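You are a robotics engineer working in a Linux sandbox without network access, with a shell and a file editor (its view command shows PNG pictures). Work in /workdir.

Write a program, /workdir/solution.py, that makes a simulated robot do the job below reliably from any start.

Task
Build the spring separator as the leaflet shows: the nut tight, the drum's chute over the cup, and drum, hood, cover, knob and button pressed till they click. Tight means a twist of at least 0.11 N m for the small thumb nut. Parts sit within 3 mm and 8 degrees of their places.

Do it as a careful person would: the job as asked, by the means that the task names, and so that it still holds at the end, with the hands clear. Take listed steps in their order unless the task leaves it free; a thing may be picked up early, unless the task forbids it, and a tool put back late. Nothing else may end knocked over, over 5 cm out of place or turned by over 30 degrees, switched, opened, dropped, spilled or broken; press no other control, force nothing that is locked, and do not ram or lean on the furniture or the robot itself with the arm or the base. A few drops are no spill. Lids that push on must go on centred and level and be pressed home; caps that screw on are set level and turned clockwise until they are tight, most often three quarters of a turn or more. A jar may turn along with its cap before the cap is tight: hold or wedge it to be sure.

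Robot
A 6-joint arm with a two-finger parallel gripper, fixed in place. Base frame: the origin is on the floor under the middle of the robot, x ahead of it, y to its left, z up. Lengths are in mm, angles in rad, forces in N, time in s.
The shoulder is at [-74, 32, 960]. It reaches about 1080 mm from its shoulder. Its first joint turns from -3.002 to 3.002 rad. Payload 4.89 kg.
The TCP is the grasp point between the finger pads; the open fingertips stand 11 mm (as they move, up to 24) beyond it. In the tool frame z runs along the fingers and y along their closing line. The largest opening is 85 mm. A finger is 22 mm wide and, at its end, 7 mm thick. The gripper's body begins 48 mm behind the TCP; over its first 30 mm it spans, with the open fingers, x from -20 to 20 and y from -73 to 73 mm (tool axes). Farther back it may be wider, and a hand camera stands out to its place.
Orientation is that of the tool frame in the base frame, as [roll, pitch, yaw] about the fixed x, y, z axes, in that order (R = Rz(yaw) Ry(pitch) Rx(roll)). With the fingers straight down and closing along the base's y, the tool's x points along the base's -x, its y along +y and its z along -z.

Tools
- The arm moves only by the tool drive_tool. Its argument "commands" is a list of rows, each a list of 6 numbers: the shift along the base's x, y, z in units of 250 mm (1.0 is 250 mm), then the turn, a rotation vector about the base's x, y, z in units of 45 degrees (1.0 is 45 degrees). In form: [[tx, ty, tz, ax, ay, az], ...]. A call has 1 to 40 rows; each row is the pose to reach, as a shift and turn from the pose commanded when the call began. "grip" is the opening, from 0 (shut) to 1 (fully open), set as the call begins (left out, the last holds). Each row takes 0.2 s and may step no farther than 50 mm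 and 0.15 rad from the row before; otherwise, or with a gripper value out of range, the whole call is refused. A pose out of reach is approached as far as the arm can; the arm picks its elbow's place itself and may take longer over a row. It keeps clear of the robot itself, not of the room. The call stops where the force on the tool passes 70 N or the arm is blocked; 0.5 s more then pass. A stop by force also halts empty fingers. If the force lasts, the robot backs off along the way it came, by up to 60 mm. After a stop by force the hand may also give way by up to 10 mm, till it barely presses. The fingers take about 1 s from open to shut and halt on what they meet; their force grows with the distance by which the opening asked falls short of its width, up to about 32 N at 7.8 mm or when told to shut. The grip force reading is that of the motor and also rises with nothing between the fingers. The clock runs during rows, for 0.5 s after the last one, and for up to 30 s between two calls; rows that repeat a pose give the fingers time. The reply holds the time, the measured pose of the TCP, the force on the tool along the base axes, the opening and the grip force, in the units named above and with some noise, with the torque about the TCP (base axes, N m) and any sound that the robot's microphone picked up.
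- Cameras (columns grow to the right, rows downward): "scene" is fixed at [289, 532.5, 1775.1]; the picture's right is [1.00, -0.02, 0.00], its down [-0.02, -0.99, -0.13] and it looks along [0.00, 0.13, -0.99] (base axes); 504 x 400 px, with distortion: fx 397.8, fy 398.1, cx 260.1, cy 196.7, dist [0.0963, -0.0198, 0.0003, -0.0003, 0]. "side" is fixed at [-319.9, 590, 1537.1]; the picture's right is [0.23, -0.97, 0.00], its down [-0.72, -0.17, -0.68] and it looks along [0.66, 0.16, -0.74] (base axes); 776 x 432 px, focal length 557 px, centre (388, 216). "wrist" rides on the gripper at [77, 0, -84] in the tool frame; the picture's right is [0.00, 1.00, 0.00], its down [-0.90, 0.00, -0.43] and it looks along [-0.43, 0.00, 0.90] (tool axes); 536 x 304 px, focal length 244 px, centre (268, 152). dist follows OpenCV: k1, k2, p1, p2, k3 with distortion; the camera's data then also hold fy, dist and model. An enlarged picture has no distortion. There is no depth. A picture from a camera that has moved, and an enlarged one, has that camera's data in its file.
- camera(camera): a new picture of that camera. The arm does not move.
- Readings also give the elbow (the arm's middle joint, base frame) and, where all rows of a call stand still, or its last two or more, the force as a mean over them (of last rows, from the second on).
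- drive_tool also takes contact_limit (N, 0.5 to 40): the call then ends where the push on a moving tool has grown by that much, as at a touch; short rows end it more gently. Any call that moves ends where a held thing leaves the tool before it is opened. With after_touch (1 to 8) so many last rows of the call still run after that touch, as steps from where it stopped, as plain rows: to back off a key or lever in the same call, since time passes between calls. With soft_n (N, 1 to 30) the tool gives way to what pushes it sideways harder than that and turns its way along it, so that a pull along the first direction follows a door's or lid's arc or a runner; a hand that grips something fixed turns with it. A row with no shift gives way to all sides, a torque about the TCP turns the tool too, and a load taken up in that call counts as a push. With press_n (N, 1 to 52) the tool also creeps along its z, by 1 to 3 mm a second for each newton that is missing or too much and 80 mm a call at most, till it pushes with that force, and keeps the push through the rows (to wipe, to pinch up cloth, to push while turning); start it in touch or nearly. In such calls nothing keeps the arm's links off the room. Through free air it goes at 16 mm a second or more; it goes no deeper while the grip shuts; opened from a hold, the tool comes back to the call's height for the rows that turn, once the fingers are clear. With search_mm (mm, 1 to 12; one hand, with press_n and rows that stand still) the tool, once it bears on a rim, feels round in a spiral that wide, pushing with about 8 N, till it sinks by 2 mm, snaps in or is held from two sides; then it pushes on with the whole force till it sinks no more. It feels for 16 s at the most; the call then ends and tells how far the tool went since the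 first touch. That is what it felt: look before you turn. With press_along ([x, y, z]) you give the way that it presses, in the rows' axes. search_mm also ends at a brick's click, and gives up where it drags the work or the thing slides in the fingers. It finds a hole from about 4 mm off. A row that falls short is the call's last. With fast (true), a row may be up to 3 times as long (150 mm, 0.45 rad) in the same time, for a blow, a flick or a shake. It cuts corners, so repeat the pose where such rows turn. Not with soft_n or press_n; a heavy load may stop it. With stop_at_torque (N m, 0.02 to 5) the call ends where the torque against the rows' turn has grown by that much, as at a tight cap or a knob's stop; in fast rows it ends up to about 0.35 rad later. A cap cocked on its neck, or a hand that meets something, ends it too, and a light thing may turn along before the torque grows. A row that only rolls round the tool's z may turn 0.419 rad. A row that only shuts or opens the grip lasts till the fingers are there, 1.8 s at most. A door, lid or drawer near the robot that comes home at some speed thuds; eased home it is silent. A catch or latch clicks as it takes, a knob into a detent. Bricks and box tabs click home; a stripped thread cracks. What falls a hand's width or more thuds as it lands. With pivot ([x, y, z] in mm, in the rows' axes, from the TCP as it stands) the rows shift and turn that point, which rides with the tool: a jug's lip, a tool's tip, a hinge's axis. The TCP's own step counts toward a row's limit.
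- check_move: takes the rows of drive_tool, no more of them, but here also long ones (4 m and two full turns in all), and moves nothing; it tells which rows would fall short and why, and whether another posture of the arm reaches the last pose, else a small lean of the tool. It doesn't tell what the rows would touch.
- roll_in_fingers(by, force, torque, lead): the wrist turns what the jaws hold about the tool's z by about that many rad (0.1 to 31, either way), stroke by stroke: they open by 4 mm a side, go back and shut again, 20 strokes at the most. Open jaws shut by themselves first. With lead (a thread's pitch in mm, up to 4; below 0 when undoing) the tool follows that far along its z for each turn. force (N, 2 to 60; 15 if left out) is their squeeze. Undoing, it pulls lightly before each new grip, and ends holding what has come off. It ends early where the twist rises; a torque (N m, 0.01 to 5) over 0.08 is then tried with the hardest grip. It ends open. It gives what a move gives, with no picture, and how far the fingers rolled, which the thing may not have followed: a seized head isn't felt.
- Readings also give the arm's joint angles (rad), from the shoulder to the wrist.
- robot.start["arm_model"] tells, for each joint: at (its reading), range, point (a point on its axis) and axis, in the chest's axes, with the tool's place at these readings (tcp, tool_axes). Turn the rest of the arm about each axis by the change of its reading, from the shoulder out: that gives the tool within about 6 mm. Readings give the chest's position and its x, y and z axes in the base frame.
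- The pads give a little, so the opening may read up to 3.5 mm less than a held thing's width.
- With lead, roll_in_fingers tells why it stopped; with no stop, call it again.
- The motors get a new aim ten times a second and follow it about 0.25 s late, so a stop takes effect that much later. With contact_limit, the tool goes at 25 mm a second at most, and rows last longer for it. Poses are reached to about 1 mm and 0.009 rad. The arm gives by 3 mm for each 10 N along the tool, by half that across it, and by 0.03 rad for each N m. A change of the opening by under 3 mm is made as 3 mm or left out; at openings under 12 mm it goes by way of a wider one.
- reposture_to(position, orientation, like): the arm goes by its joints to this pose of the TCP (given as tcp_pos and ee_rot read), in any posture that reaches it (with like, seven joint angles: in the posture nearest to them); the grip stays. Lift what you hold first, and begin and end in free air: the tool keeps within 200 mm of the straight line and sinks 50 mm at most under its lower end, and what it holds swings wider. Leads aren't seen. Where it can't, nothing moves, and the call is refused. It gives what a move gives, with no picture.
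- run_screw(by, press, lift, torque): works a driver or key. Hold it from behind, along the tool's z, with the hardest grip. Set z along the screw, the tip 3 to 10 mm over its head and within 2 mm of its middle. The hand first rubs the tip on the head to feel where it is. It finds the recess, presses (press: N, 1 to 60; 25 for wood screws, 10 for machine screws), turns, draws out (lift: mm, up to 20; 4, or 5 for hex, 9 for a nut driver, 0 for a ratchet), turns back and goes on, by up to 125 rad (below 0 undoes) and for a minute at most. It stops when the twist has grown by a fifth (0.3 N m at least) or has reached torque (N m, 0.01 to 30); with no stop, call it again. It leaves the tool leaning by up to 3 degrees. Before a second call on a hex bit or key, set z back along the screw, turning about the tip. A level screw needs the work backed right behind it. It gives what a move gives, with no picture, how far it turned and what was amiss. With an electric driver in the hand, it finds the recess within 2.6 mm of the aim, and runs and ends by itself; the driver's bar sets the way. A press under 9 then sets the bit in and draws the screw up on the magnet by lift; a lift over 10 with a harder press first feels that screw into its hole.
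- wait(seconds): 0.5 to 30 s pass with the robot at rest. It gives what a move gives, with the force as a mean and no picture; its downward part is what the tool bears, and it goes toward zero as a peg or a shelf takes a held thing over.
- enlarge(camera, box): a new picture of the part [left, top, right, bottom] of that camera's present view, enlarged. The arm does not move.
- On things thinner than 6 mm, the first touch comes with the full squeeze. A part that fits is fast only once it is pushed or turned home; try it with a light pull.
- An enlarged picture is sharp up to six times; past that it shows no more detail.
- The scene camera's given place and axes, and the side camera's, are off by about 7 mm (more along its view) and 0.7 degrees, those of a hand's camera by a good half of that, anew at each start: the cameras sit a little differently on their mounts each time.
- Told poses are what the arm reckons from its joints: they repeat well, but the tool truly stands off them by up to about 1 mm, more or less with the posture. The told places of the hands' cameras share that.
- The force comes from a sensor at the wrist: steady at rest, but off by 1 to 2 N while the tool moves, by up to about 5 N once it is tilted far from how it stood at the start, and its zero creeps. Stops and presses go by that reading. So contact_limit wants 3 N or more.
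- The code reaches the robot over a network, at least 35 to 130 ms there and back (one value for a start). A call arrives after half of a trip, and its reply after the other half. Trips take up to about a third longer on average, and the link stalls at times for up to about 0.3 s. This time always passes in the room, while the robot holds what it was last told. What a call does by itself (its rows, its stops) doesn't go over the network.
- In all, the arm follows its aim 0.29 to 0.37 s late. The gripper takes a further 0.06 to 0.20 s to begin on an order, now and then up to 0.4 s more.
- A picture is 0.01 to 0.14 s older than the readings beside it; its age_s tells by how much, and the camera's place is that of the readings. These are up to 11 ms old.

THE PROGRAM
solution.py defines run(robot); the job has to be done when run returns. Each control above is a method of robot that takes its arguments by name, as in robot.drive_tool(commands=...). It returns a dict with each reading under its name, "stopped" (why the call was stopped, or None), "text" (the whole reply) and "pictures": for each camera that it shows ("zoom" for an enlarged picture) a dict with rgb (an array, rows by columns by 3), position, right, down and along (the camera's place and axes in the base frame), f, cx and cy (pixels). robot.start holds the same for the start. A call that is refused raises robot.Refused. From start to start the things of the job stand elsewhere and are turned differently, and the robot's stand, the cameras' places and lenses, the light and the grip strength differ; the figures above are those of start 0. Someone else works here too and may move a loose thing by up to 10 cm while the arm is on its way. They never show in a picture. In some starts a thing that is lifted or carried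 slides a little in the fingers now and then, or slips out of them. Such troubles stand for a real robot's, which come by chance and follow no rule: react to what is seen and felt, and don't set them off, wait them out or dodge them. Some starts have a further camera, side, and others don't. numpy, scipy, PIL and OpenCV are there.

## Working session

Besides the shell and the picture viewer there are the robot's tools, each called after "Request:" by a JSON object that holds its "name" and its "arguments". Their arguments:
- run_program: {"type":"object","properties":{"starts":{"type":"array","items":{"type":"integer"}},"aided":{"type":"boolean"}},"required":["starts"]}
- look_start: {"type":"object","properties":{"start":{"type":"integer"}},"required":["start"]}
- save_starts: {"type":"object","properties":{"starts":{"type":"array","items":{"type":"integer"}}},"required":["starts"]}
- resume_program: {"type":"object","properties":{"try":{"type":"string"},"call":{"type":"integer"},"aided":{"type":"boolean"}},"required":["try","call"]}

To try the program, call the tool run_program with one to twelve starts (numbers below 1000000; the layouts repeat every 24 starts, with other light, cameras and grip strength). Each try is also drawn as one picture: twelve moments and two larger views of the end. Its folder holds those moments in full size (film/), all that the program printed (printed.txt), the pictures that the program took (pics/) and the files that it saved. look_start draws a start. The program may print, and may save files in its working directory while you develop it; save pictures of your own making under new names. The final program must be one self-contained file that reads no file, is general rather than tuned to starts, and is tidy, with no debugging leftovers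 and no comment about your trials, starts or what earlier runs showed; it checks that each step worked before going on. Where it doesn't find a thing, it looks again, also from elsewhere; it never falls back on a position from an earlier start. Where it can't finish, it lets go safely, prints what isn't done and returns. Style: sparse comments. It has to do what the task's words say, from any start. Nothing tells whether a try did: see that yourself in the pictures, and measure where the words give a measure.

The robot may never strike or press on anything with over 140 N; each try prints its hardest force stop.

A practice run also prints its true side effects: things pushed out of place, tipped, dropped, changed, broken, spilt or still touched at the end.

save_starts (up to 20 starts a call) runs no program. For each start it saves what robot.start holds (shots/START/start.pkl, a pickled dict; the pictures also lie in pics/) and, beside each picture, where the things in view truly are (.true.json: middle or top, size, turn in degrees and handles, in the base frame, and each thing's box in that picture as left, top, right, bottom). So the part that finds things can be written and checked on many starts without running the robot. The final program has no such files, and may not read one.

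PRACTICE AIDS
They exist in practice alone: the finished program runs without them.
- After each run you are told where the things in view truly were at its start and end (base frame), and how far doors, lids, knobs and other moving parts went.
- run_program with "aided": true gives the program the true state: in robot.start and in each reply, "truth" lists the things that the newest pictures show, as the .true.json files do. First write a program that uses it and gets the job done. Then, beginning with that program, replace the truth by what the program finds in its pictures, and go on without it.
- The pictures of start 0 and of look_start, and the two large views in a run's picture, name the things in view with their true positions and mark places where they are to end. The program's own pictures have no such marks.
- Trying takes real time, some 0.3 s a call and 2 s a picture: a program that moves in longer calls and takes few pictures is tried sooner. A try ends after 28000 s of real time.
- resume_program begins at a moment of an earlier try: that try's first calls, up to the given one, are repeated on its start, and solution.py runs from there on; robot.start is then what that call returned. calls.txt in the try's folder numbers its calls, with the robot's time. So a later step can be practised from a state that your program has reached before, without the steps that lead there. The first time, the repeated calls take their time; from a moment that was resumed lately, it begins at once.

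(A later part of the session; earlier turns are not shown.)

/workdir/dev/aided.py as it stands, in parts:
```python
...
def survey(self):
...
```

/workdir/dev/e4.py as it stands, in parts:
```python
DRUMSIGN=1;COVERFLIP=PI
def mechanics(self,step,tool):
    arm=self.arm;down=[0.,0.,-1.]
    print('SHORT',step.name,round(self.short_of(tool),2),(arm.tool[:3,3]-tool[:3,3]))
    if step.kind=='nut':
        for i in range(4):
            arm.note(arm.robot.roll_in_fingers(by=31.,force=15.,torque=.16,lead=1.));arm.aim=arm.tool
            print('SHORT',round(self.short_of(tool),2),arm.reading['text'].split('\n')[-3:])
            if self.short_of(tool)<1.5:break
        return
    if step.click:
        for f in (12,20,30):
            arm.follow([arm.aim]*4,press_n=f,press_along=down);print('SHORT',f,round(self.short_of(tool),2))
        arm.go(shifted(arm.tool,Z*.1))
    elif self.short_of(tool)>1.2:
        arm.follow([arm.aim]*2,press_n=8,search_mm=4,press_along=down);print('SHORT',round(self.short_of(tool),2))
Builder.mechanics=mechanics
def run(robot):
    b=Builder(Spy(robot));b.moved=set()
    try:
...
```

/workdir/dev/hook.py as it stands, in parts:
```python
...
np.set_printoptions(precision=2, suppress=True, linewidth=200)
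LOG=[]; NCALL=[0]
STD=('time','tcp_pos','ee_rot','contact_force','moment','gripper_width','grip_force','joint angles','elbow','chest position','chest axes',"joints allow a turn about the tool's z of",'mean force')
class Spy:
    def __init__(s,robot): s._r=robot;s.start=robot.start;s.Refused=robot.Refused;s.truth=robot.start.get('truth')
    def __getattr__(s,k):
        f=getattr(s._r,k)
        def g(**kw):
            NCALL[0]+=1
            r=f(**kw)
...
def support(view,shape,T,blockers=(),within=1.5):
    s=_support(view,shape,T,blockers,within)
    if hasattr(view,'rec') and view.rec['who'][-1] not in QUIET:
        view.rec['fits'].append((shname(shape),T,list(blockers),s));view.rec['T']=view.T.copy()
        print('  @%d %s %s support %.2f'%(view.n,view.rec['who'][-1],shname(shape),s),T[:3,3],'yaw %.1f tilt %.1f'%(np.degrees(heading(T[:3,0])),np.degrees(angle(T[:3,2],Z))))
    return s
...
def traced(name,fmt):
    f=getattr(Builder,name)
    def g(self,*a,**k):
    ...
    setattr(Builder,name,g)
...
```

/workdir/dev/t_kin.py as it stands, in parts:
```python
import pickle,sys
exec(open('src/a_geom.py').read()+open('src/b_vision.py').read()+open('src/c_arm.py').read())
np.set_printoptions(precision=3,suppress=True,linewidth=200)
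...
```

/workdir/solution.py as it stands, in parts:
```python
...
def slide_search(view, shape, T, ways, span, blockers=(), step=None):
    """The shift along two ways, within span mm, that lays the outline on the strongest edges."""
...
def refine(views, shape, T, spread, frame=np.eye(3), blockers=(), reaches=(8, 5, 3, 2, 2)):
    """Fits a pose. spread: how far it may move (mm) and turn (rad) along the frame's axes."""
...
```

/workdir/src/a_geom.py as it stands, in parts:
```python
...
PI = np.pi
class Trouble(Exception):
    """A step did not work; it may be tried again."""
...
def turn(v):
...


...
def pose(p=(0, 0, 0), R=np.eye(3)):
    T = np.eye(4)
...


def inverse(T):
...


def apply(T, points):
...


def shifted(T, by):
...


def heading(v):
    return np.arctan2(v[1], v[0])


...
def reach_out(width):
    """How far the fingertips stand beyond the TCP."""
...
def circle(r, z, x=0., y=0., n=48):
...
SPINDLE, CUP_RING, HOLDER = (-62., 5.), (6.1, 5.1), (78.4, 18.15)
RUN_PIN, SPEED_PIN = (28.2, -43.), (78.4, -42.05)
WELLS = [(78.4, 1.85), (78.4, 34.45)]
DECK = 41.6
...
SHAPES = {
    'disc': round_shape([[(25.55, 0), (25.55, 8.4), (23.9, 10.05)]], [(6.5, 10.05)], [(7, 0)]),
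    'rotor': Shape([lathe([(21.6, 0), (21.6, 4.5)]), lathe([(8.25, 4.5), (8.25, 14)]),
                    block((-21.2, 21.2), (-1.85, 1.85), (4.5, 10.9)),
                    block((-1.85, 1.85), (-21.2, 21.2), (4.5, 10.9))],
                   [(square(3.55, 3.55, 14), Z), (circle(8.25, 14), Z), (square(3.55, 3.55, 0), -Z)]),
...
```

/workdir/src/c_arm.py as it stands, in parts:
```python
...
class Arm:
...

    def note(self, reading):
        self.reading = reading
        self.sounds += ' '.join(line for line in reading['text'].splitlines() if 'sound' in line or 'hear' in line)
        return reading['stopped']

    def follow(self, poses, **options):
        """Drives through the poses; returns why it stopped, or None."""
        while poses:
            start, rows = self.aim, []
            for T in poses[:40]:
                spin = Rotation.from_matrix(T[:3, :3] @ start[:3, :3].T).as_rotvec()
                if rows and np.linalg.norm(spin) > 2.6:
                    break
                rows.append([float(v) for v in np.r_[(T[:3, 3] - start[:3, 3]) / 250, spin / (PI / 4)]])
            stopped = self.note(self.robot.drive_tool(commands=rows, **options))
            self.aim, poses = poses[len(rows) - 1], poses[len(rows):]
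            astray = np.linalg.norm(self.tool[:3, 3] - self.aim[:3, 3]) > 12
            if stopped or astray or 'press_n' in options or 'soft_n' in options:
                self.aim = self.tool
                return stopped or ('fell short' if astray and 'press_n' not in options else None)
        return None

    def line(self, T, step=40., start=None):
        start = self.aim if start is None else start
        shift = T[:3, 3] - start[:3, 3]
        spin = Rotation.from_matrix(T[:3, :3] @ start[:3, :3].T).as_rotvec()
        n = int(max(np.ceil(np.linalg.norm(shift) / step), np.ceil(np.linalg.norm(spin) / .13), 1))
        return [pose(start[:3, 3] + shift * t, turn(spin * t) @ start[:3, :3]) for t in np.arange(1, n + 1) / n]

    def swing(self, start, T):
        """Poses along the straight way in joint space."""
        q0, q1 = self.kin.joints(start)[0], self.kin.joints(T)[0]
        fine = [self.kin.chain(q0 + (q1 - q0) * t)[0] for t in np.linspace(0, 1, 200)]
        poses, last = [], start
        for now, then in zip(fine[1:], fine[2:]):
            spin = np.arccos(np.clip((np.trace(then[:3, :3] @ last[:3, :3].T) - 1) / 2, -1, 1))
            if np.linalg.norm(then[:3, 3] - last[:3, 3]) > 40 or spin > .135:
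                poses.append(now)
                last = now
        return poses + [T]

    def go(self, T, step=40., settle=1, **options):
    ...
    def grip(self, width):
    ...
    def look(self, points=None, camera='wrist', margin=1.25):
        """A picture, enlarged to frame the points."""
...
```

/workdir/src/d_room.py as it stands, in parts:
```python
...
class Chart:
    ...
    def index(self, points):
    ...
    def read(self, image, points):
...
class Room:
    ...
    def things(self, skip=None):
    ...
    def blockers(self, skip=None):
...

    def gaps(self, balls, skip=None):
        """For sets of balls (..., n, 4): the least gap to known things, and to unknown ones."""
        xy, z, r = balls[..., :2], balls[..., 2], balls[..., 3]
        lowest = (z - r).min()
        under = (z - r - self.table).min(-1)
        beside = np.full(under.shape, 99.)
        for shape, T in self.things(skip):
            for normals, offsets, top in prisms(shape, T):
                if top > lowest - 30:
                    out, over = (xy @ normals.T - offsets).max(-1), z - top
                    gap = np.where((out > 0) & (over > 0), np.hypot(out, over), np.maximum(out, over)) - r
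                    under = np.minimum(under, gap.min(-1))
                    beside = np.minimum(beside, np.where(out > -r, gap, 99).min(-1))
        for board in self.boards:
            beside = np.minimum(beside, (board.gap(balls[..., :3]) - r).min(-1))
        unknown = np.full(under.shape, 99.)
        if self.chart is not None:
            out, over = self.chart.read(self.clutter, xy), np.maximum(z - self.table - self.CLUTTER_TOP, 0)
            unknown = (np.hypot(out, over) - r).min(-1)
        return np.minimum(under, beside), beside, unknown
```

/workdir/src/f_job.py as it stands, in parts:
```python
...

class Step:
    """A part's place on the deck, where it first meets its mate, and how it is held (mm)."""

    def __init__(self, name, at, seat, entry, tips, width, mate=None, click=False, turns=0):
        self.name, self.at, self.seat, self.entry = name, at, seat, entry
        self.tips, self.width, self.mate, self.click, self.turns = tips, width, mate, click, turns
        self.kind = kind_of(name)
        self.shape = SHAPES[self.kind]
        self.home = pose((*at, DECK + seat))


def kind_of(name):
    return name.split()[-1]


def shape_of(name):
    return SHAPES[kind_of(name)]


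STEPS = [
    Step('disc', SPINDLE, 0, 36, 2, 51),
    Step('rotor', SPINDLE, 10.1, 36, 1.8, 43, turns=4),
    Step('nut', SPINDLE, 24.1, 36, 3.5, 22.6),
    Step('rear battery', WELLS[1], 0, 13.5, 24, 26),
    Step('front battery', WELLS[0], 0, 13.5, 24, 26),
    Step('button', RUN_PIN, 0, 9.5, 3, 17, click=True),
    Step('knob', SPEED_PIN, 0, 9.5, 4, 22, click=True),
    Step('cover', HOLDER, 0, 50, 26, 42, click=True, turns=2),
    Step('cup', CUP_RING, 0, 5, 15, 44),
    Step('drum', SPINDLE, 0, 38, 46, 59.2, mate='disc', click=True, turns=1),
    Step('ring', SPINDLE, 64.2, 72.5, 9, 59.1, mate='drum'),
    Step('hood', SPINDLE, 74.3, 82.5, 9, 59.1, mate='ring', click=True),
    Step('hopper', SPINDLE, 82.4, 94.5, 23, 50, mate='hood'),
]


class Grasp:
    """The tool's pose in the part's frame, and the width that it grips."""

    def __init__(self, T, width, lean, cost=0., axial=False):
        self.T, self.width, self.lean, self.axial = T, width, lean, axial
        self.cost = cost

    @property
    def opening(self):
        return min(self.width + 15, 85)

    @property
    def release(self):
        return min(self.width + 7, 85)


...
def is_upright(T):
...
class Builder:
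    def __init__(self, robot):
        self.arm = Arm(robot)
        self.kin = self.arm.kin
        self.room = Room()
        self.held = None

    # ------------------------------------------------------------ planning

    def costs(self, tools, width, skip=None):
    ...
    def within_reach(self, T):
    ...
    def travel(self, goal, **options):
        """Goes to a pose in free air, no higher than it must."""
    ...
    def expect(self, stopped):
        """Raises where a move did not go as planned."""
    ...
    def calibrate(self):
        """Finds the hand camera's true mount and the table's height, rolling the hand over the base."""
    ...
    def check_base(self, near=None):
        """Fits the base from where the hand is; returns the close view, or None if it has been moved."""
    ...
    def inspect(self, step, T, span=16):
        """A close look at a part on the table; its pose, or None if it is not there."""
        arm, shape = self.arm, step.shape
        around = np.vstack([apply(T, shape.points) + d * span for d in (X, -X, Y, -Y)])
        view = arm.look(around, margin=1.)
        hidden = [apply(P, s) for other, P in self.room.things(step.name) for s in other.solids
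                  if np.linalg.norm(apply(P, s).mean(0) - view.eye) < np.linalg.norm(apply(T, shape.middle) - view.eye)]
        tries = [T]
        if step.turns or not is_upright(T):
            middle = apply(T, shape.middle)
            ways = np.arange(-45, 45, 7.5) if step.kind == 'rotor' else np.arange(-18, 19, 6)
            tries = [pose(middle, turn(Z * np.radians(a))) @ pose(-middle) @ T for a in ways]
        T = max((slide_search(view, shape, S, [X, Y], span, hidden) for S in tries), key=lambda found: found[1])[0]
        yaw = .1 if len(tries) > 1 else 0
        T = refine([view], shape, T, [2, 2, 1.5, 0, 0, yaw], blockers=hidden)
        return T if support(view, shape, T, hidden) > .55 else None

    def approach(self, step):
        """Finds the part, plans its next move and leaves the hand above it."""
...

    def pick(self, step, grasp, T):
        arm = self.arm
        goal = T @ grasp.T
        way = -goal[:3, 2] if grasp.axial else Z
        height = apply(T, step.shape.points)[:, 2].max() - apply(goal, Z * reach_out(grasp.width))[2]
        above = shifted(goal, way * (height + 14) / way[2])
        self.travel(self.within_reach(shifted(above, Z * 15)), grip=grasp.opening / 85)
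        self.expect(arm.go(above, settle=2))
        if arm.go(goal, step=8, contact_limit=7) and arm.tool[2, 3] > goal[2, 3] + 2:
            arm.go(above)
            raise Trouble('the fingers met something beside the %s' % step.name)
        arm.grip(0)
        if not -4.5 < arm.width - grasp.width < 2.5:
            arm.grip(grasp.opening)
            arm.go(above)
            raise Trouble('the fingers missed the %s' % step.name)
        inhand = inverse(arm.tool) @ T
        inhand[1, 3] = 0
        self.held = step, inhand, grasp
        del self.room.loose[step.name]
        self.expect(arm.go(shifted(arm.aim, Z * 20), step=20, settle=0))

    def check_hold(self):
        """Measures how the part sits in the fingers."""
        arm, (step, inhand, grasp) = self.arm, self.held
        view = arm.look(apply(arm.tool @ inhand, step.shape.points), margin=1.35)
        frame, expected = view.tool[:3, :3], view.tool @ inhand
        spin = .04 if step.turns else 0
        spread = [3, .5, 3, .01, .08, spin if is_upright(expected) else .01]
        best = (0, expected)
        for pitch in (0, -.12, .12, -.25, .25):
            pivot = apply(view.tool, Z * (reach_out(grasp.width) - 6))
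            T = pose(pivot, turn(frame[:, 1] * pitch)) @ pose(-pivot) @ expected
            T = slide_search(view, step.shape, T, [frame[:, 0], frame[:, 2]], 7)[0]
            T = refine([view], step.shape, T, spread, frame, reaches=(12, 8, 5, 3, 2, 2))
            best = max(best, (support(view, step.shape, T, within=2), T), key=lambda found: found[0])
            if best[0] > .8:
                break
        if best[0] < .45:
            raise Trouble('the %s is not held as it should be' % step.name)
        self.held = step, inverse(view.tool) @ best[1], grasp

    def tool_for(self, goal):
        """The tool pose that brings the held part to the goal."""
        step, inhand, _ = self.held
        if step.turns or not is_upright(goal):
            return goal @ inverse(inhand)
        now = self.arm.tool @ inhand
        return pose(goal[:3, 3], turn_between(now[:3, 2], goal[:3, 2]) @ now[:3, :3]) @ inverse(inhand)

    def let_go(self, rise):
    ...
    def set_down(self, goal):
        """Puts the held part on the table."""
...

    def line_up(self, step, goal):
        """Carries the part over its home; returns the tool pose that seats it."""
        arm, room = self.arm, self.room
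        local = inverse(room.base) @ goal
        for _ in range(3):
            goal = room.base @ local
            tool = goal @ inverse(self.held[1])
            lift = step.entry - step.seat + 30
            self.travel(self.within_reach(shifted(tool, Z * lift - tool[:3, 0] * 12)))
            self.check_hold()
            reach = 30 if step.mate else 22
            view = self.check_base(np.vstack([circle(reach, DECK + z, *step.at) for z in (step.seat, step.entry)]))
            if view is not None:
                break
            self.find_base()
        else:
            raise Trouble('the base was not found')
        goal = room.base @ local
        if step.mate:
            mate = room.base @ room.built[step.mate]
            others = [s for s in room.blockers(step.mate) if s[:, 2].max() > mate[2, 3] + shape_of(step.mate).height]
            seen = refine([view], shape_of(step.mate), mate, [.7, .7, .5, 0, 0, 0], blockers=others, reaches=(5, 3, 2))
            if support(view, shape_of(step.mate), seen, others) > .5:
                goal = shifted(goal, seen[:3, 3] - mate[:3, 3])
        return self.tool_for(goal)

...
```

View /workdir/pics/v.png

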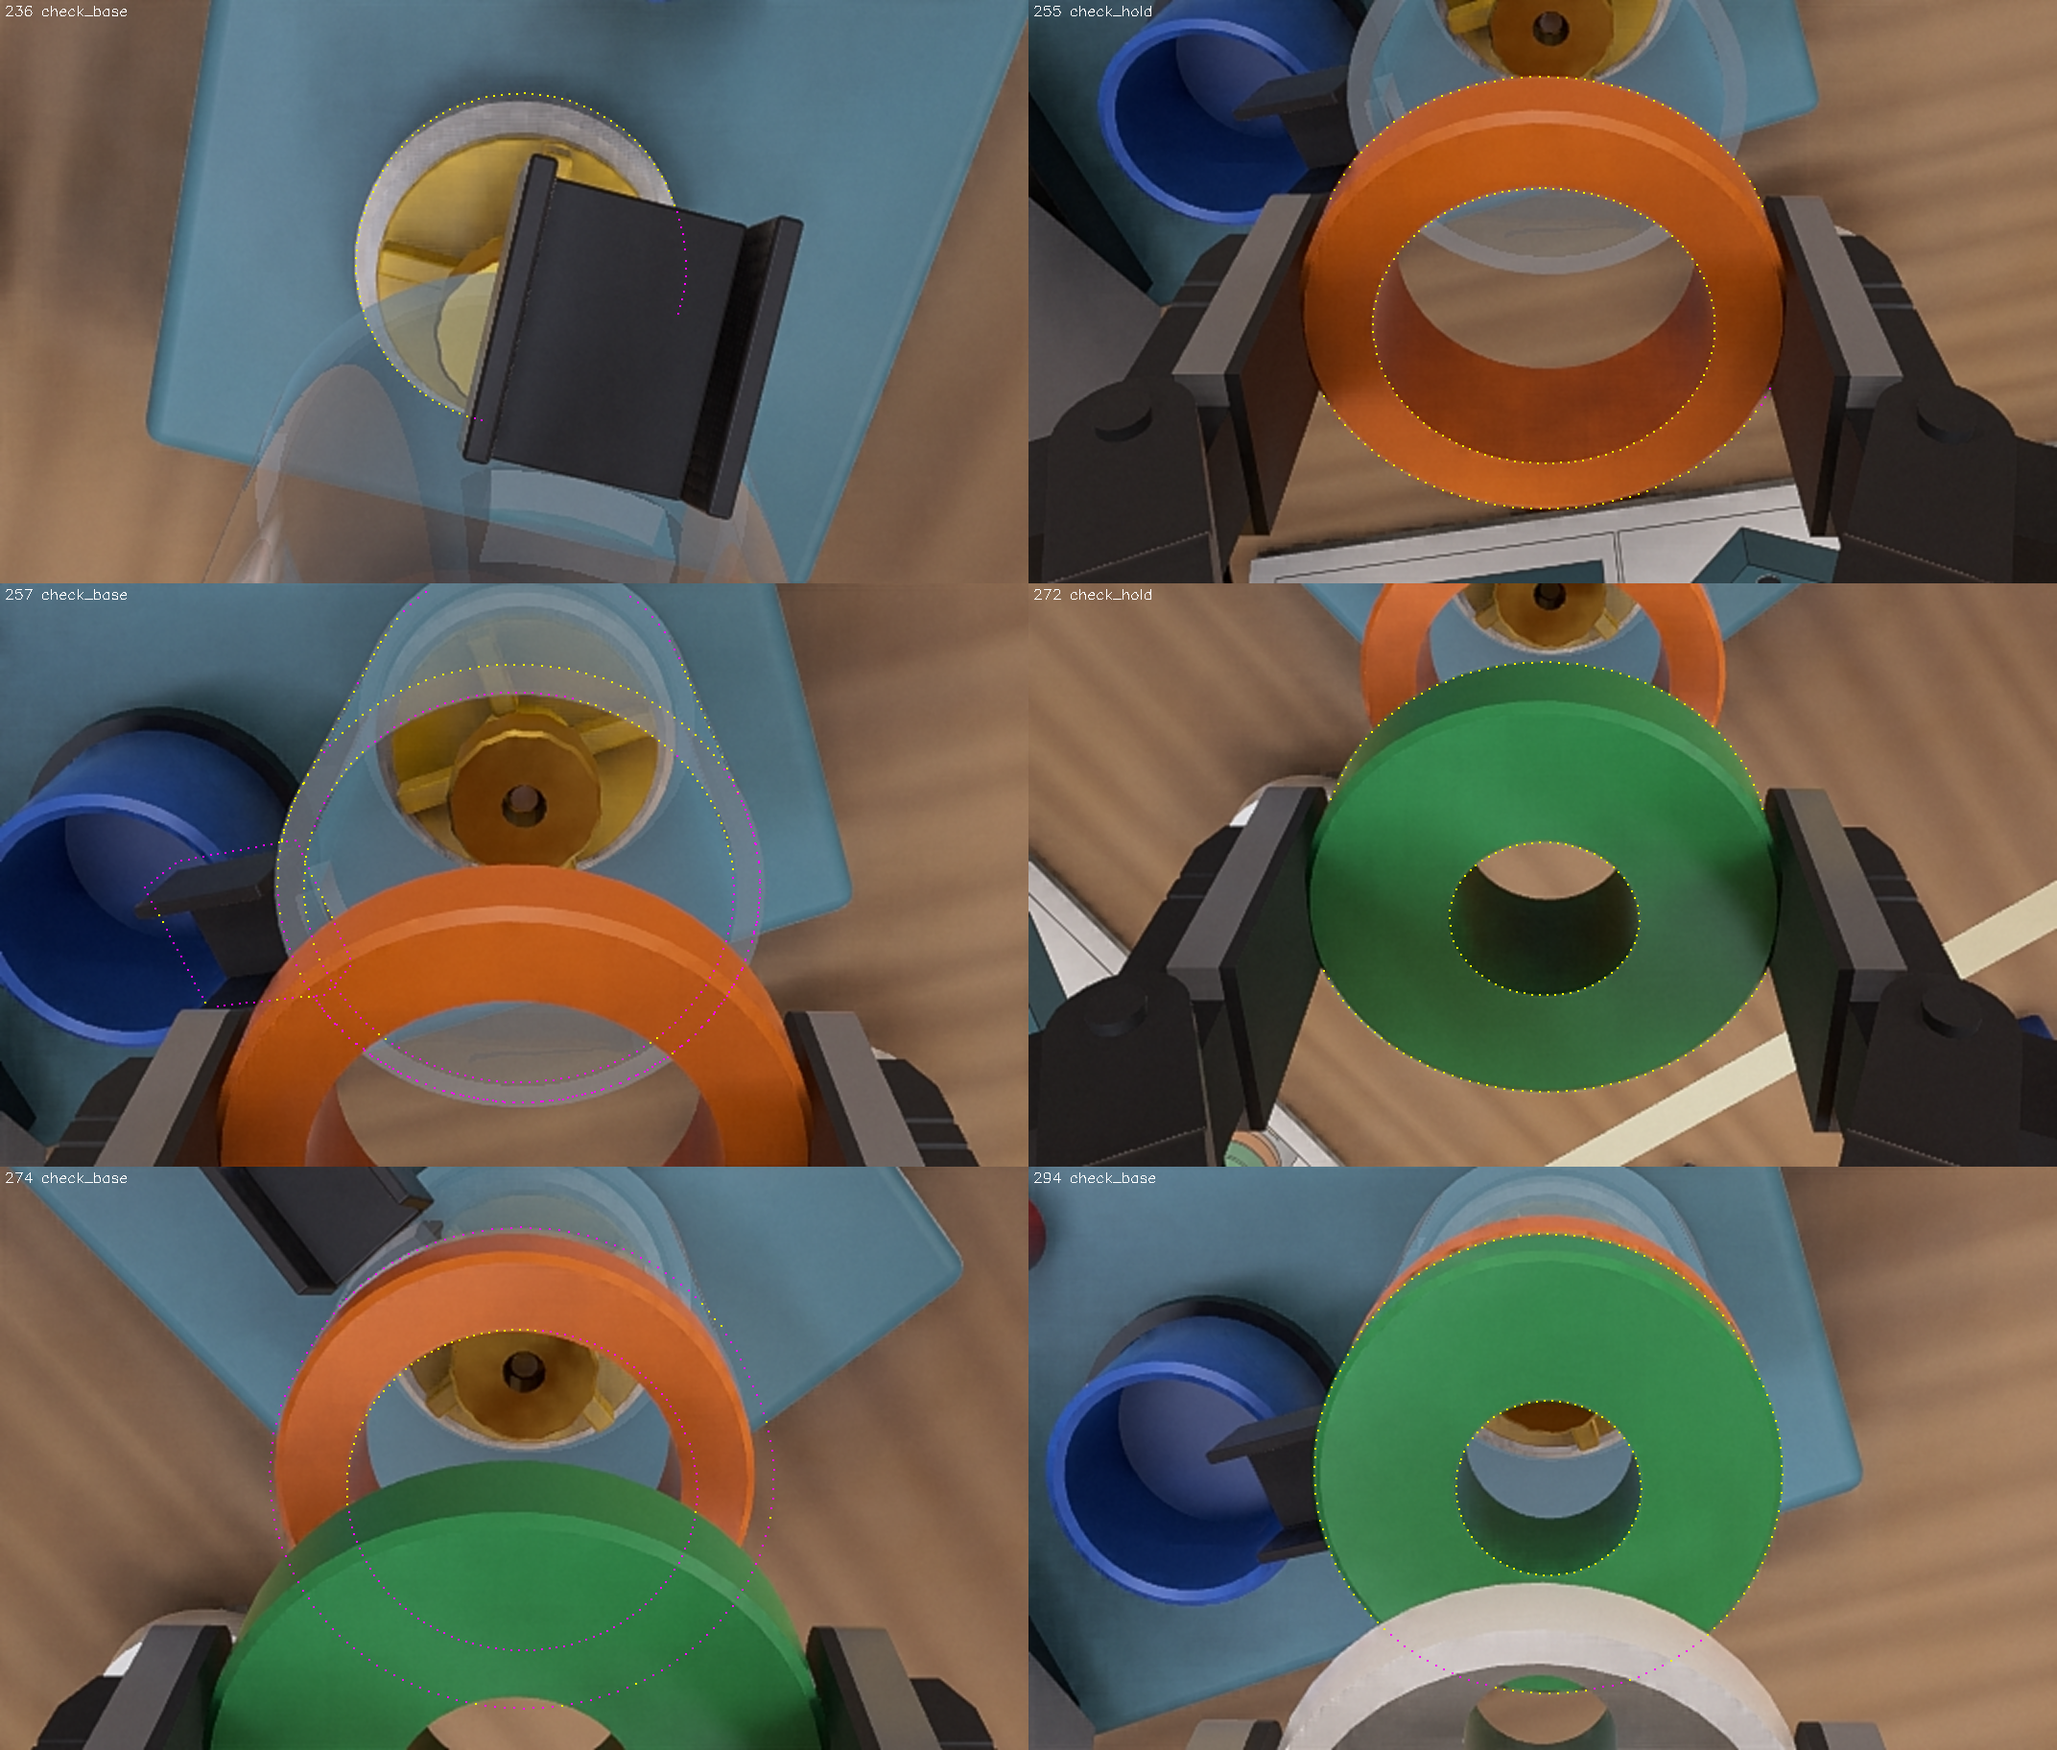

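```bash
cd /workdir && grep -E '^  #(11[1-5]|24[2-7]|5[6-9]|6[0-2]) ' runs/011_start0/printed.txt | cut -c1-170; grep -E "^ *(57|58|109|242)\b" runs/011_start0/calls.txt | cut -c1-400; ls runs/011_start0
```

```text
  #56 drive t=84 7 {'contact_limit': 5} [242.6, 748.0, 838.9] F [0.1, -0.4, 0.7] M [0.01, 0.06, -0.01] w 21.2 32.1 stopped in row 5: the force on the tool changed by as m
  #57 roll_ t=146 0 {'by': 31.0, 'force': 15.0, 'torque': 0.16, 'lead': 1.0} [243.0, 748.6, 835.7] F [0.1, -0.2, 0.4] M [0.01, 0.04, 0.0] w 32.4 0.2 fingers rolled: 17.80
  #58 roll_ t=206 0 {'by': 31.0, 'force': 15.0, 'torque': 0.16, 'lead': 1.0} [243.1, 748.9, 833.2] F [0.4, -0.1, 0.3] M [-0.01, 0.05, 0.02] w 32.4 0.1 fingers rolled: 15.
  #59 drive t=208 1 {'grip': 0.35} [243.1, 748.9, 833.2] F [0.2, -0.2, 0.5] M [0.0, 0.03, 0.02] w 29.5 0.0
  #60 drive t=209 2 {} [243.2, 748.9, 863.8] F [0.5, -0.2, 0.0] M [-0.02, 0.08, 0.01] w 29.5 0.1
  #61 drive t=214 19 {'grip': 1.0} [475.6, 787.8, 881.2] F [0.2, -0.1, 0.8] M [0.0, 0.02, 0.01] w 85.1 0.0
  #62 drive t=215 5 {'grip': 1.0} [510.9, 779.8, 881.8] F [-0.2, 0.0, 0.3] M [-0.03, -0.04, 0.01] w 85.1 0.0
  #111 drive t=287 4 {'press_n': 30, 'press_along': [0.0, 0.0, -1.0]} [333.9, 700.8, 806.8] F [-3.9, -6.1, 28.1] M [-0.24, 0.25, -0.08] w 16.7 31.8
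  #112 drive t=288 2 {} [333.9, 700.9, 806.7] F [-3.6, -5.6, 27.9] M [-0.28, 0.27, -0.06] w 16.7 31.8
  #113 drive t=290 1 {'grip': 0.28} [333.9, 700.9, 806.7] F [0.7, 0.3, 1.5] M [-0.07, 0.1, 0.03] w 24.5 0.0
  #114 drive t=291 2 {} [333.8, 700.5, 824.2] F [0.5, 0.6, 0.5] M [-0.1, 0.06, 0.02] w 24.5 0.1
  #115 drive t=294 7 {'grip': 1.0} [464.5, 651.3, 842.4] F [0.4, 0.6, 1.2] M [-0.11, 0.07, 0.04] w 85.1 0.2
  #242 drive t=521 4 {'press_n': 30, 'press_along': [0.0, 0.0, -1.0]} [245.2, 749.3, 842.3] F [-0.7, -4.3, 21.8] M [-0.25, 0.17, -0.23] w 58.9 31.4 heard: snap
  #243 drive t=522 2 {} [245.2, 749.3, 842.3] F [-0.3, -4.4, 21.6] M [-0.22, 0.2, -0.23] w 58.9 30.3
  #244 drive t=524 1 {'grip': 0.78} [245.2, 749.3, 842.3] F [0.7, 0.3, 1.0] M [-0.09, 0.13, 0.03] w 66.8 0.0
  #245 drive t=525 3 {} [245.0, 750.2, 877.9] F [0.5, 0.2, 0.1] M [-0.07, 0.07, 0.0] w 66.8 0.0
  #246 drive t=530 21 {'grip': 1.0} [160.8, 743.9, 890.7] F [1.0, 0.3, 0.3] M [-0.07, 0.13, 0.02] w 85.1 0.1
  #247 drive t=532 6 {'grip': 1.0} [152.4, 742.0, 840.1] F [0.3, -0.1, 1.0] M [0.0, 0.03, 0.03] w 85.1 0.0
57 145.9 s roll_in_fingers
58 206.4 s roll_in_fingers
109 284.2 s drive_tool
242 520.6 s drive_tool
LOG.pkl
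calls.txt
film
film.png
pics
printed.txt
solution.py
```

View /workdir/pics/m0.png

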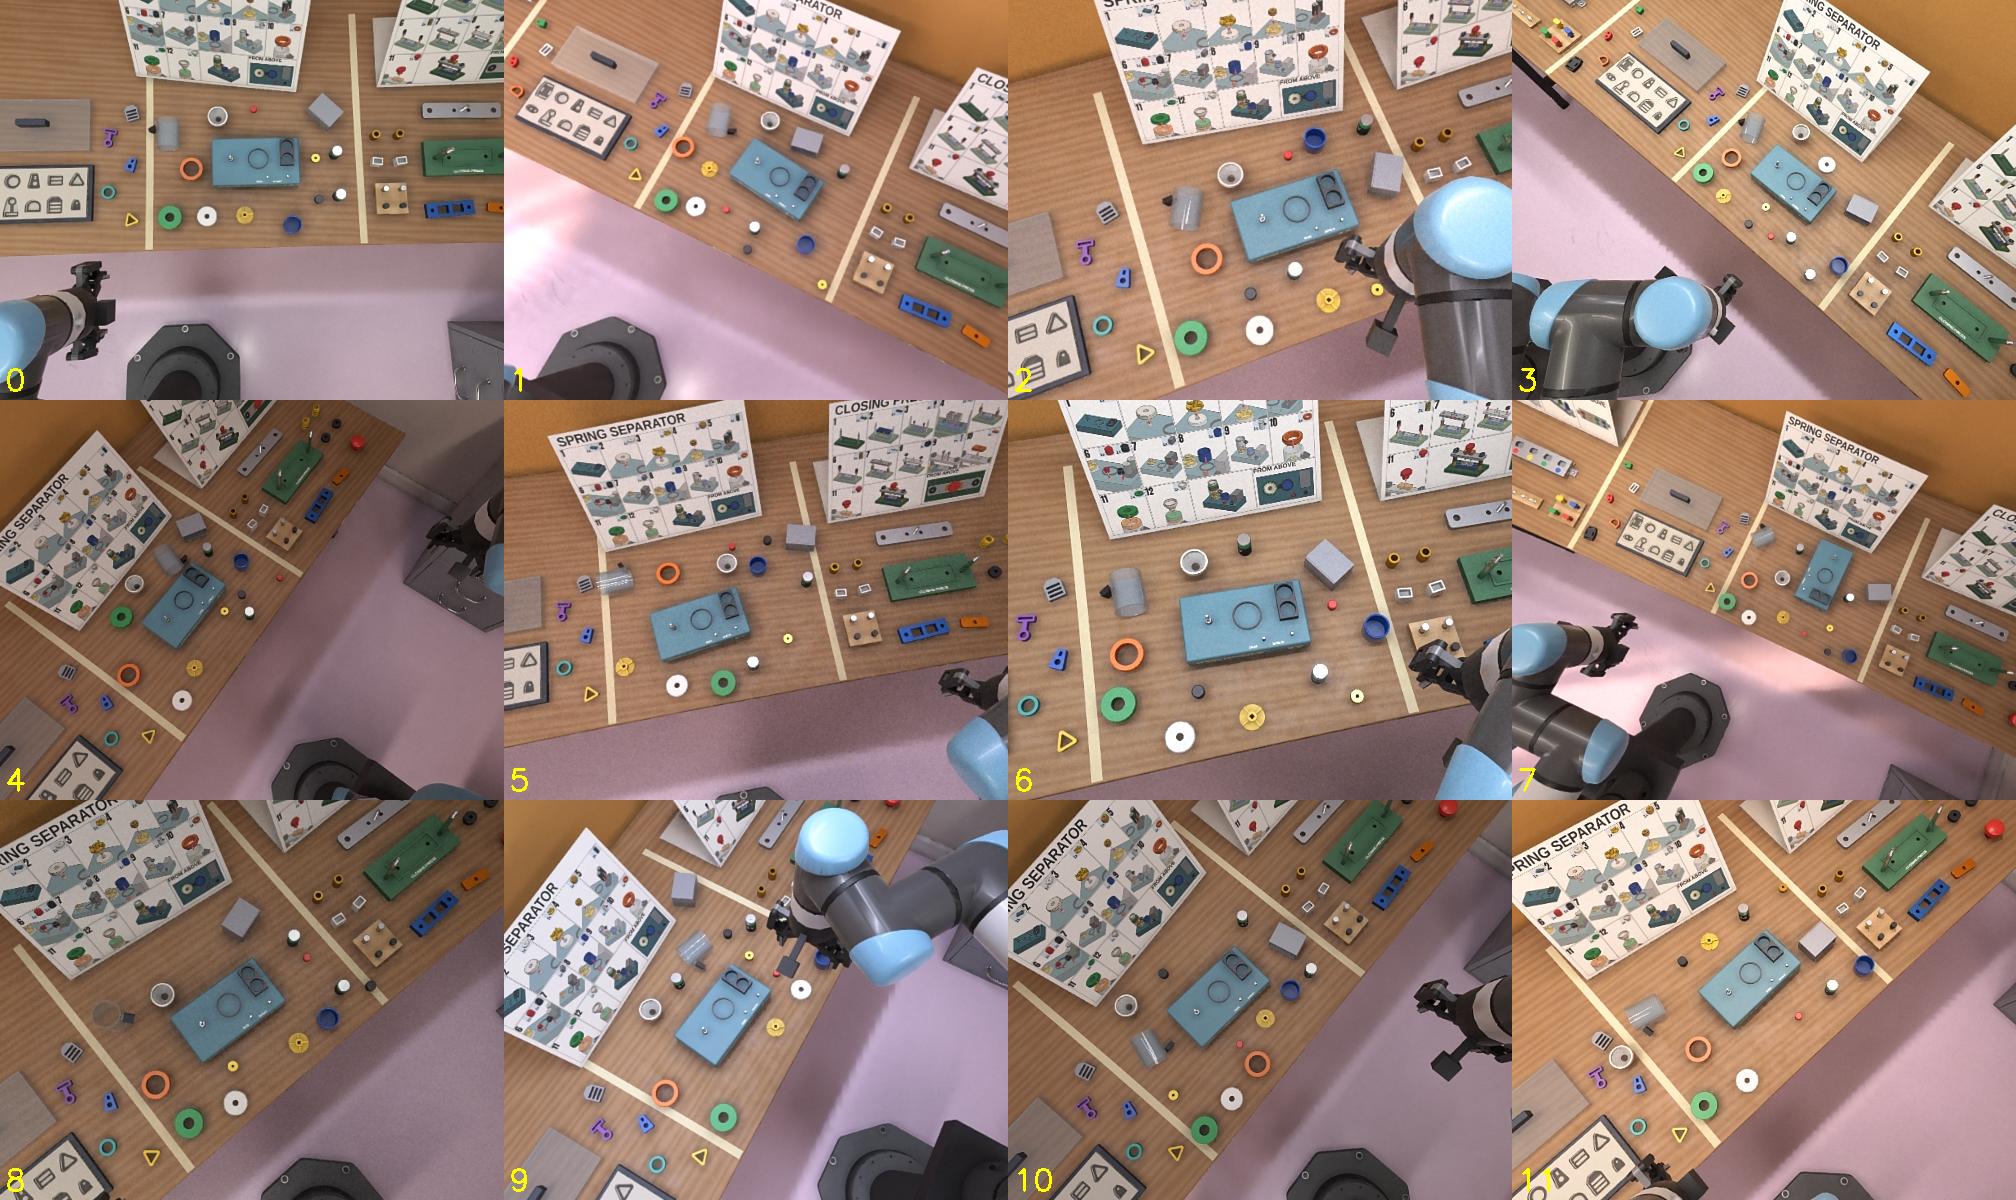

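```bash
cd /workdir && python - <<'E'
import re
s=open('src/c_arm.py').read()
a=s.index("    def note(self, reading):"); b=s.index("    def line(self")
s=s[:a]+'''    def note(self, reading):
        self.reading = reading
        self.sounds += ' '.join(line for line in reading['text'].splitlines() if line.startswith('heard'))
        return reading['stopped']

    def follow(self, poses, **options):
        """Drives through the poses; returns why it stopped, or None."""
        while poses:
            start, rows = self.aim, []
            for T in poses[:40]:
                spin = spin_between(start, T)
                if rows and np.linalg.norm(spin) > 2.6:
                    break
                rows.append([float(v) for v in np.r_[(T[:3, 3] - start[:3, 3]) / 250, spin / (PI / 4)]])
            stopped = self.note(self.robot.drive_tool(commands=rows, **options))
            aim, poses = poses[len(rows) - 1], poses[len(rows):]
            miss = np.linalg.norm(self.tool[:3, 3] - aim[:3, 3])
            # Rows count from the commanded pose, which can only be told from where the tool stands.
            if stopped or miss > 1.5 or 'press_n' in options:
                self.aim = self.tool
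            else:
                self.aim = between(aim, self.tool, .5) if np.any(np.abs(rows) > .004) else aim
            if stopped or (miss > (9 if poses else 20) and 'press_n' not in options):
                return stopped or 'the arm fell short'
        return None

    def press(self, force, rows=4, **options):
        return self.follow([self.aim] * rows, press_n=force, press_along=[0., 0., -1.], **options)

    def roll(self, **options):
        stopped = self.note(self.robot.roll_in_fingers(**options))
        self.aim = self.tool
        return stopped

'''+s[b:]
a=s.index("    def line(self"); b=s.index("    def swing(self")
s=s[:a]+'''    def line(self, T, step=40., start=None):
        start = self.aim if start is None else start
        steps = np.linalg.norm(T[:3, 3] - start[:3, 3]) / step, np.linalg.norm(spin_between(start, T)) / .13, 1
        n = int(np.ceil(max(steps)))
        return [between(start, T, k / n) for k in range(1, n + 1)]

'''+s[b:]
open('src/c_arm.py','w').write(s)

s=open('src/a_geom.py').read()
s=s.replace('''def heading(v):''','''def spin_between(A, B):
    return Rotation.from_matrix(B[:3, :3] @ A[:3, :3].T).as_rotvec()


def between(A, B, share):
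    return pose(A[:3, 3] + (B[:3, 3] - A[:3, 3]) * share, turn(spin_between(A, B) * share) @ A[:3, :3])


def heading(v):''')
open('src/a_geom.py','w').write(s)

s=open('src/f_job.py').read()
a=s.index("class Step:"); b=s.index("def kind_of")
s=s[:a]+'''class Step:
    """One part's step; lengths in mm, heights from the deck.

    seat: its height when home; entry: where it first meets its mate; rest: how far short of
    home it stops before it is pressed or screwed; tips, width: where and how wide it is held;
    pusher: the opening with which the fingertips press on its top; turns: its equal headings.
    """

    def __init__(self, name, at, seat, entry, tips, width, mate=None, rest=0., pusher=None, turns=0, hover=(0, 0)):
        self.name, self.at, self.seat, self.entry, self.rest = name, at, seat, entry, rest
        self.tips, self.width, self.mate, self.pusher, self.turns = tips, width, mate, pusher, turns
        self.hover = np.r_[hover, entry - seat + 30]
        self.kind = kind_of(name)
        self.shape = SHAPES[self.kind]
        self.home = pose((*at, DECK + seat))


'''+s[b:]
a=s.index("STEPS = ["); b=s.index("class Grasp")
s=s[:a]+'''STEPS = [
    Step('disc', SPINDLE, 0, 36, 2, 51),
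    Step('rotor', SPINDLE, 10.1, 36, 1.8, 43, turns=4),
    Step('nut', SPINDLE, 24.1, 36, 3.5, 22.6, rest=6),
    Step('rear battery', WELLS[1], 0, 13.5, 24, 26, hover=(40, 0)),
    Step('front battery', WELLS[0], 0, 13.5, 24, 26, hover=(40, 0)),
    Step('button', RUN_PIN, 0, 9.5, 3, 17, rest=2, pusher=0),
    Step('knob', SPEED_PIN, 0, 9.5, 4, 22, rest=2, pusher=0, hover=(10, -25)),
    Step('cover', HOLDER, 0, 50, 26, 42, rest=2, pusher=14, turns=2),
    Step('cup', CUP_RING, 0, 5, 15, 44),
    Step('drum', SPINDLE, 0, 38, 46, 59.2, mate='disc', rest=2, pusher=49.5, turns=1),
    Step('ring', SPINDLE, 64.2, 72.5, 9.5, 59.1, mate='drum'),
    Step('hood', SPINDLE, 74.3, 82.5, 9.5, 59.1, mate='ring', rest=2, pusher=36),
    Step('hopper', SPINDLE, 82.4, 94.5, 23, 50, mate='hood'),
]


'''+s[b:]
s=s.replace("        self.held = None\n\n    # ----","        self.held = None\n        self.moved = set()\n\n    # ----",1)
s=s.replace("T = refine([view], shape, T, [2, 2, 1.5, 0, 0, yaw], blockers=hidden)","T = refine([view], shape, T, [2, 2, .15, 0, 0, yaw], blockers=hidden)")
a=s.index("    def pick(self"); b=s.index("    def tool_for")
s=s[:a]+'''    def pick(self, step, grasp, T):
        arm = self.arm
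        goal = T @ grasp.T
        way = -goal[:3, 2] if grasp.axial else Z
        height = apply(T, step.shape.points)[:, 2].max() - apply(goal, Z * reach_out(grasp.width))[2]
        above = shifted(goal, way * (height + 14) / way[2])
        self.travel(self.within_reach(shifted(above, Z * 15)), grip=grasp.opening / 85)
        self.expect(arm.go(above, settle=2))
        T = self.inspect(step, T, span=3)
        if T is None:
            raise Trouble('the %s is no longer there' % step.name)
        goal = T @ grasp.T
        if arm.go(goal, step=8, contact_limit=7) and arm.tool[2, 3] > goal[2, 3] + 2:
            arm.go(above)
            raise Trouble('the fingers met something beside the %s' % step.name)
        arm.grip(0)
        if not -4.5 < arm.width - grasp.width < 2.5:
            arm.grip(grasp.opening)
            arm.go(above)
            raise Trouble('the fingers missed the %s' % step.name)
        inhand = inverse(arm.tool) @ T
        inhand[1, 3] = 0
        self.held = step, inhand, grasp
        del self.room.loose[step.name]
        self.expect(arm.go(shifted(arm.aim, Z * 20), step=20, settle=0))

    def check_hold(self):
        """Measures how the part sits in the fingers."""
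        arm, (step, inhand, grasp) = self.arm, self.held
        view = arm.look(apply(arm.tool @ inhand, step.shape.points), margin=1.4)
        frame, expected = view.tool[:3, :3], view.tool @ inhand
        spin = .04 if step.turns and is_upright(expected) else .01
        T = refine([view], step.shape, expected, [.6, .4, .3, .005, .01, spin], frame, reaches=(6, 4, 3, 2, 2))
        best = support(view, step.shape, T, within=2), T
        if best[0] < .85:
            best = best[0] + .12, T
            pivot = apply(view.tool, Z * (reach_out(grasp.width) - 6))
            for pitch in (0, -.1, .1, -.2, .2, -.35, .35):
                T = pose(pivot, turn(frame[:, 1] * pitch)) @ pose(-pivot) @ expected
                T = slide_search(view, step.shape, T, [frame[:, 0], frame[:, 2]], 8)[0]
                T = refine([view], step.shape, T, [3, .4, 3, .005, .06, spin], frame, reaches=(12, 8, 5, 3, 2, 2))
                best = max(best, (support(view, step.shape, T, within=2), T), key=lambda found: found[0])
        if best[0] < .5:
            raise Trouble('the %s is not held as it should be' % step.name)
        self.held = step, inverse(view.tool) @ best[1], grasp

'''+s[b:]
a=s.index("    def line_up(self")
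s=s[:a]+'''    def line_up(self, step, local):
        """Carries the part over its home (local: in the base's frame); returns its goal."""
        arm, room = self.arm, self.room
        for _ in range(3):
            tool = room.base @ pose(step.hover) @ local @ inverse(self.held[1])
            self.travel(self.within_reach(shifted(tool, -tool[:3, 0] * 12)))
            self.check_hold()
            reach = 30 if step.mate else 22
            view = self.check_base(np.vstack([circle(reach, DECK + z, *step.at) for z in (step.seat, step.entry)]))
            if view is not None:
                break
            self.find_base()
        else:
            raise Trouble('the base was not found')
        goal = room.base @ local
        if step.mate:
            mate = room.base @ room.built[step.mate]
            others = [s for s in room.blockers(step.mate) if s[:, 2].max() > mate[2, 3] + shape_of(step.mate).height]
            seen = refine([view], shape_of(step.mate), mate, [.7, .7, .3, 0, 0, 0], blockers=others, reaches=(5, 3, 2))
            if support(view, shape_of(step.mate), seen, others) > .5:
                goal = shifted(goal, (mate[:3, 3] - goal[:3, 3]) * [1, 1, 0] + seen[:3, 3] - mate[:3, 3])
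        return goal

    def offset(self, goal):
        """How far the held part is beside its goal, and above it."""
        off = (self.arm.tool @ self.held[1])[:3, 3] - goal[:3, 3]
        return np.hypot(*off[:2]), off[2]

    def lower(self, step, goal, feel):
        """Lowers the part into its home; whether it got there."""
        arm, tool, depth = self.arm, self.tool_for(goal), step.entry - step.seat
        self.expect(arm.go(shifted(tool, Z * (depth + 14)), settle=0))
        self.expect(arm.go(shifted(tool, Z * (depth + 8)), settle=1))
        self.expect(arm.go(shifted(tool, Z * (depth + 4)), settle=2))
        arm.sounds = ''
        arm.go(shifted(tool, -Z * 2), step=3, contact_limit=5)
        self.expect(None)
        if self.offset(goal)[1] > step.rest + 2.3 and feel:
            arm.press(8, rows=2, search_mm=2.5)
            arm.press(2, rows=2)
            self.expect(None)
        beside, above = self.offset(goal)
        return beside < 3 and -2.5 < above < step.rest + 2.3 and self.check_base() is not None

    def clicked(self):
        return 'snap' in self.arm.sounds or 'click' in self.arm.sounds

    def press_home(self, step, goal):
        """Presses on the part's top with the fingertips until it clicks."""
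        arm, R = self.arm, self.arm.aim[:3, :3]
        tip = np.array([-np.clip(R[2, 0] * 60, -6.15, 6.15), 0, reach_out(step.pusher) - 4.75])
        tool = pose(goal[:3, 3] + Z * (step.shape.height + 4.75) - R @ tip, R)
        arm.grip(step.pusher)
        self.expect(arm.go(shifted(tool, Z * (step.rest + 5)), step=10, settle=2))
        arm.go(shifted(tool, -Z * 2), step=3, contact_limit=5)
        for force in (25, 35, 48):
            if not self.clicked():
                arm.press(force, rows=6)
        arm.press(2, rows=2)
        above = arm.tool[2, 3] - tool[2, 3]
        arm.go(self.within_reach(shifted(tool, Z * 25)), step=20, settle=0)
        return above

    def tighten(self, step):
        arm = self.arm
        for _ in range(5):
            arm.roll(by=31., force=15., torque=.16, lead=1.)
            if 'strokes' not in arm.reading['text'].splitlines()[-1] or arm.reading['stopped']:
                break

    def confirm(self, step, local):
        """Looks at the part that was let go; whether it sits in its home."""
        room = self.room
        view = self.check_base(apply(local, step.shape.points))
        if view is None:
            return False
        T = room.base @ local
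        hidden = room.hiding(view, step.name, T)
        T = refine([view], step.shape, T, [1, 1, 1, .01, .01, .03 * bool(step.turns)], blockers=hidden)
        room.built[step.name] = inverse(room.base) @ T
        return support(view, step.shape, T, hidden) > .45

    def fit(self, step, goal):
        """Puts the held part into its home and makes it fast."""
        arm, room = self.arm, self.room
        local = inverse(room.base) @ goal
        for attempt in range(4):
            goal = self.line_up(step, local)
            if self.lower(step, goal, feel=attempt > 0):
                break
            arm.go(shifted(arm.aim, Z * (step.entry - step.seat + 8 - self.offset(goal)[1])), step=10, settle=0)
        else:
            raise Trouble('the %s does not go in' % step.name)
        if step.kind == 'nut':
            self.tighten(step)
        if step.pusher is not None:
            arm.press(16, rows=6)
            arm.press(2, rows=2)
        self.let_go(step.shape.height - step.tips + 20)
        room.built[step.name] = local
        if step.pusher is not None and not self.clicked():
            self.press_home(step, room.base @ local)
        self.confirm(step, local)

    def build(self, step):
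        for _ in range(5):
            aim, grasp, start, goal = self.approach(step)
            self.pick(step, grasp, start)
            if aim == 'home':
                return self.fit(step, goal)
            self.set_down(goal)
'''
a=s.index("        hidden = [apply(P, s) for other, P in self.room.things"); b=s.index("        tries = [T]")
s=s[:a]+"        hidden = self.room.hiding(view, step.name, T)\n"+s[b:]
s=s.replace("""            ways = np.arange(-45, 45, 7.5) if step.kind == 'rotor' else np.arange(-18, 19, 6)
""","""            ways = [0] if span < 5 else np.arange(-45, 45, 7.5) if step.kind == 'rotor' else np.arange(-18, 19, 6)
""")
s=s.replace("yaw = .1 if len(tries) > 1 else 0","yaw = .1 if step.turns or not is_upright(T) else 0")
open('src/f_job.py','w').write(s)

s=open('src/d_room.py').read()
s=s.replace('''    def gaps(self''','''    def hiding(self, view, name, T):
        """The solids that may stand between the camera and a part."""
        middle = apply(T, shape_of(name).middle)
        solids = [apply(P, s) for shape, P in self.things(name) for s in shape.solids]
        return [s for s in solids if s[:, 2].max() > middle[2] and np.linalg.norm((s.mean(0) - middle)[:2]) > 8
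                and np.linalg.norm((s.mean(0) - view.eye)[:2]) < np.linalg.norm((middle - view.eye)[:2]) + 10]

    def gaps(self''')
open('src/d_room.py','w').write(s)

s=open('dev/hook.py').read()
s=s.replace("LOG=[]; NCALL=[0]","""LOG=[]; NCALL=[0]
import builtins,sys
_lf=[]
def print(*a,**k):
    if not _lf: _lf.append(open('log.txt','w'))
    builtins.print(*a,file=_lf[0],flush=True)
def tell(*a): print(*a);builtins.print(*a)
""")
s+='''traced('lower',lambda s,a,r:(a[0].name,r,np.round(s.offset(a[1]),2)))
traced('press_home',lambda s,a,r:(a[0].name,r,s.arm.sounds))
traced('confirm',lambda s,a,r:(a[0].name,r,s.room.built[a[0].name][:3,3]-a[0].home[:3,3]))
'''
open('dev/hook.py','w').write(s)
open('dev/e4.py','w').write('''DRUMSIGN=1;COVERFLIP=PI
def run(robot):
    b=Builder(Spy(robot));t0=time.time()
    try:
        b.survey();b.calibrate();print('mount',b.arm.mount[:3,3],b.room.base[:3,3])
        for step in STEPS:
            for k in range(3):
                try:
                    b.build(step);break
                except Trouble as e:
                    tell('TROUBLE',NCALL[0],step.name,e)
                    if isinstance(e,Lost): b.held=None
                    if b.held: raise
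                    b.room.loose.pop(step.name,None);b.arm.go(b.within_reach(shifted(b.arm.aim,Z*60)))
        b.travel(b.within_reach(shifted(b.arm.aim,Z*100)))
    except Exception: tell(traceback.format_exc()[-500:])
    tell('real %.0f s'%(time.time()-t0))
    pickle.dump(LOG,open('LOG.pkl','wb'))
''')
E
cat > mk.sh <<'E'
#!/bin/bash
cd /workdir; cat src/*.py "$@" > solution.py && python -c "import solution"
E
chmod +x mk.sh; ./mk.sh dev/hook.py dev/aided.py dev/e4.py
```

```text
(no output)
```

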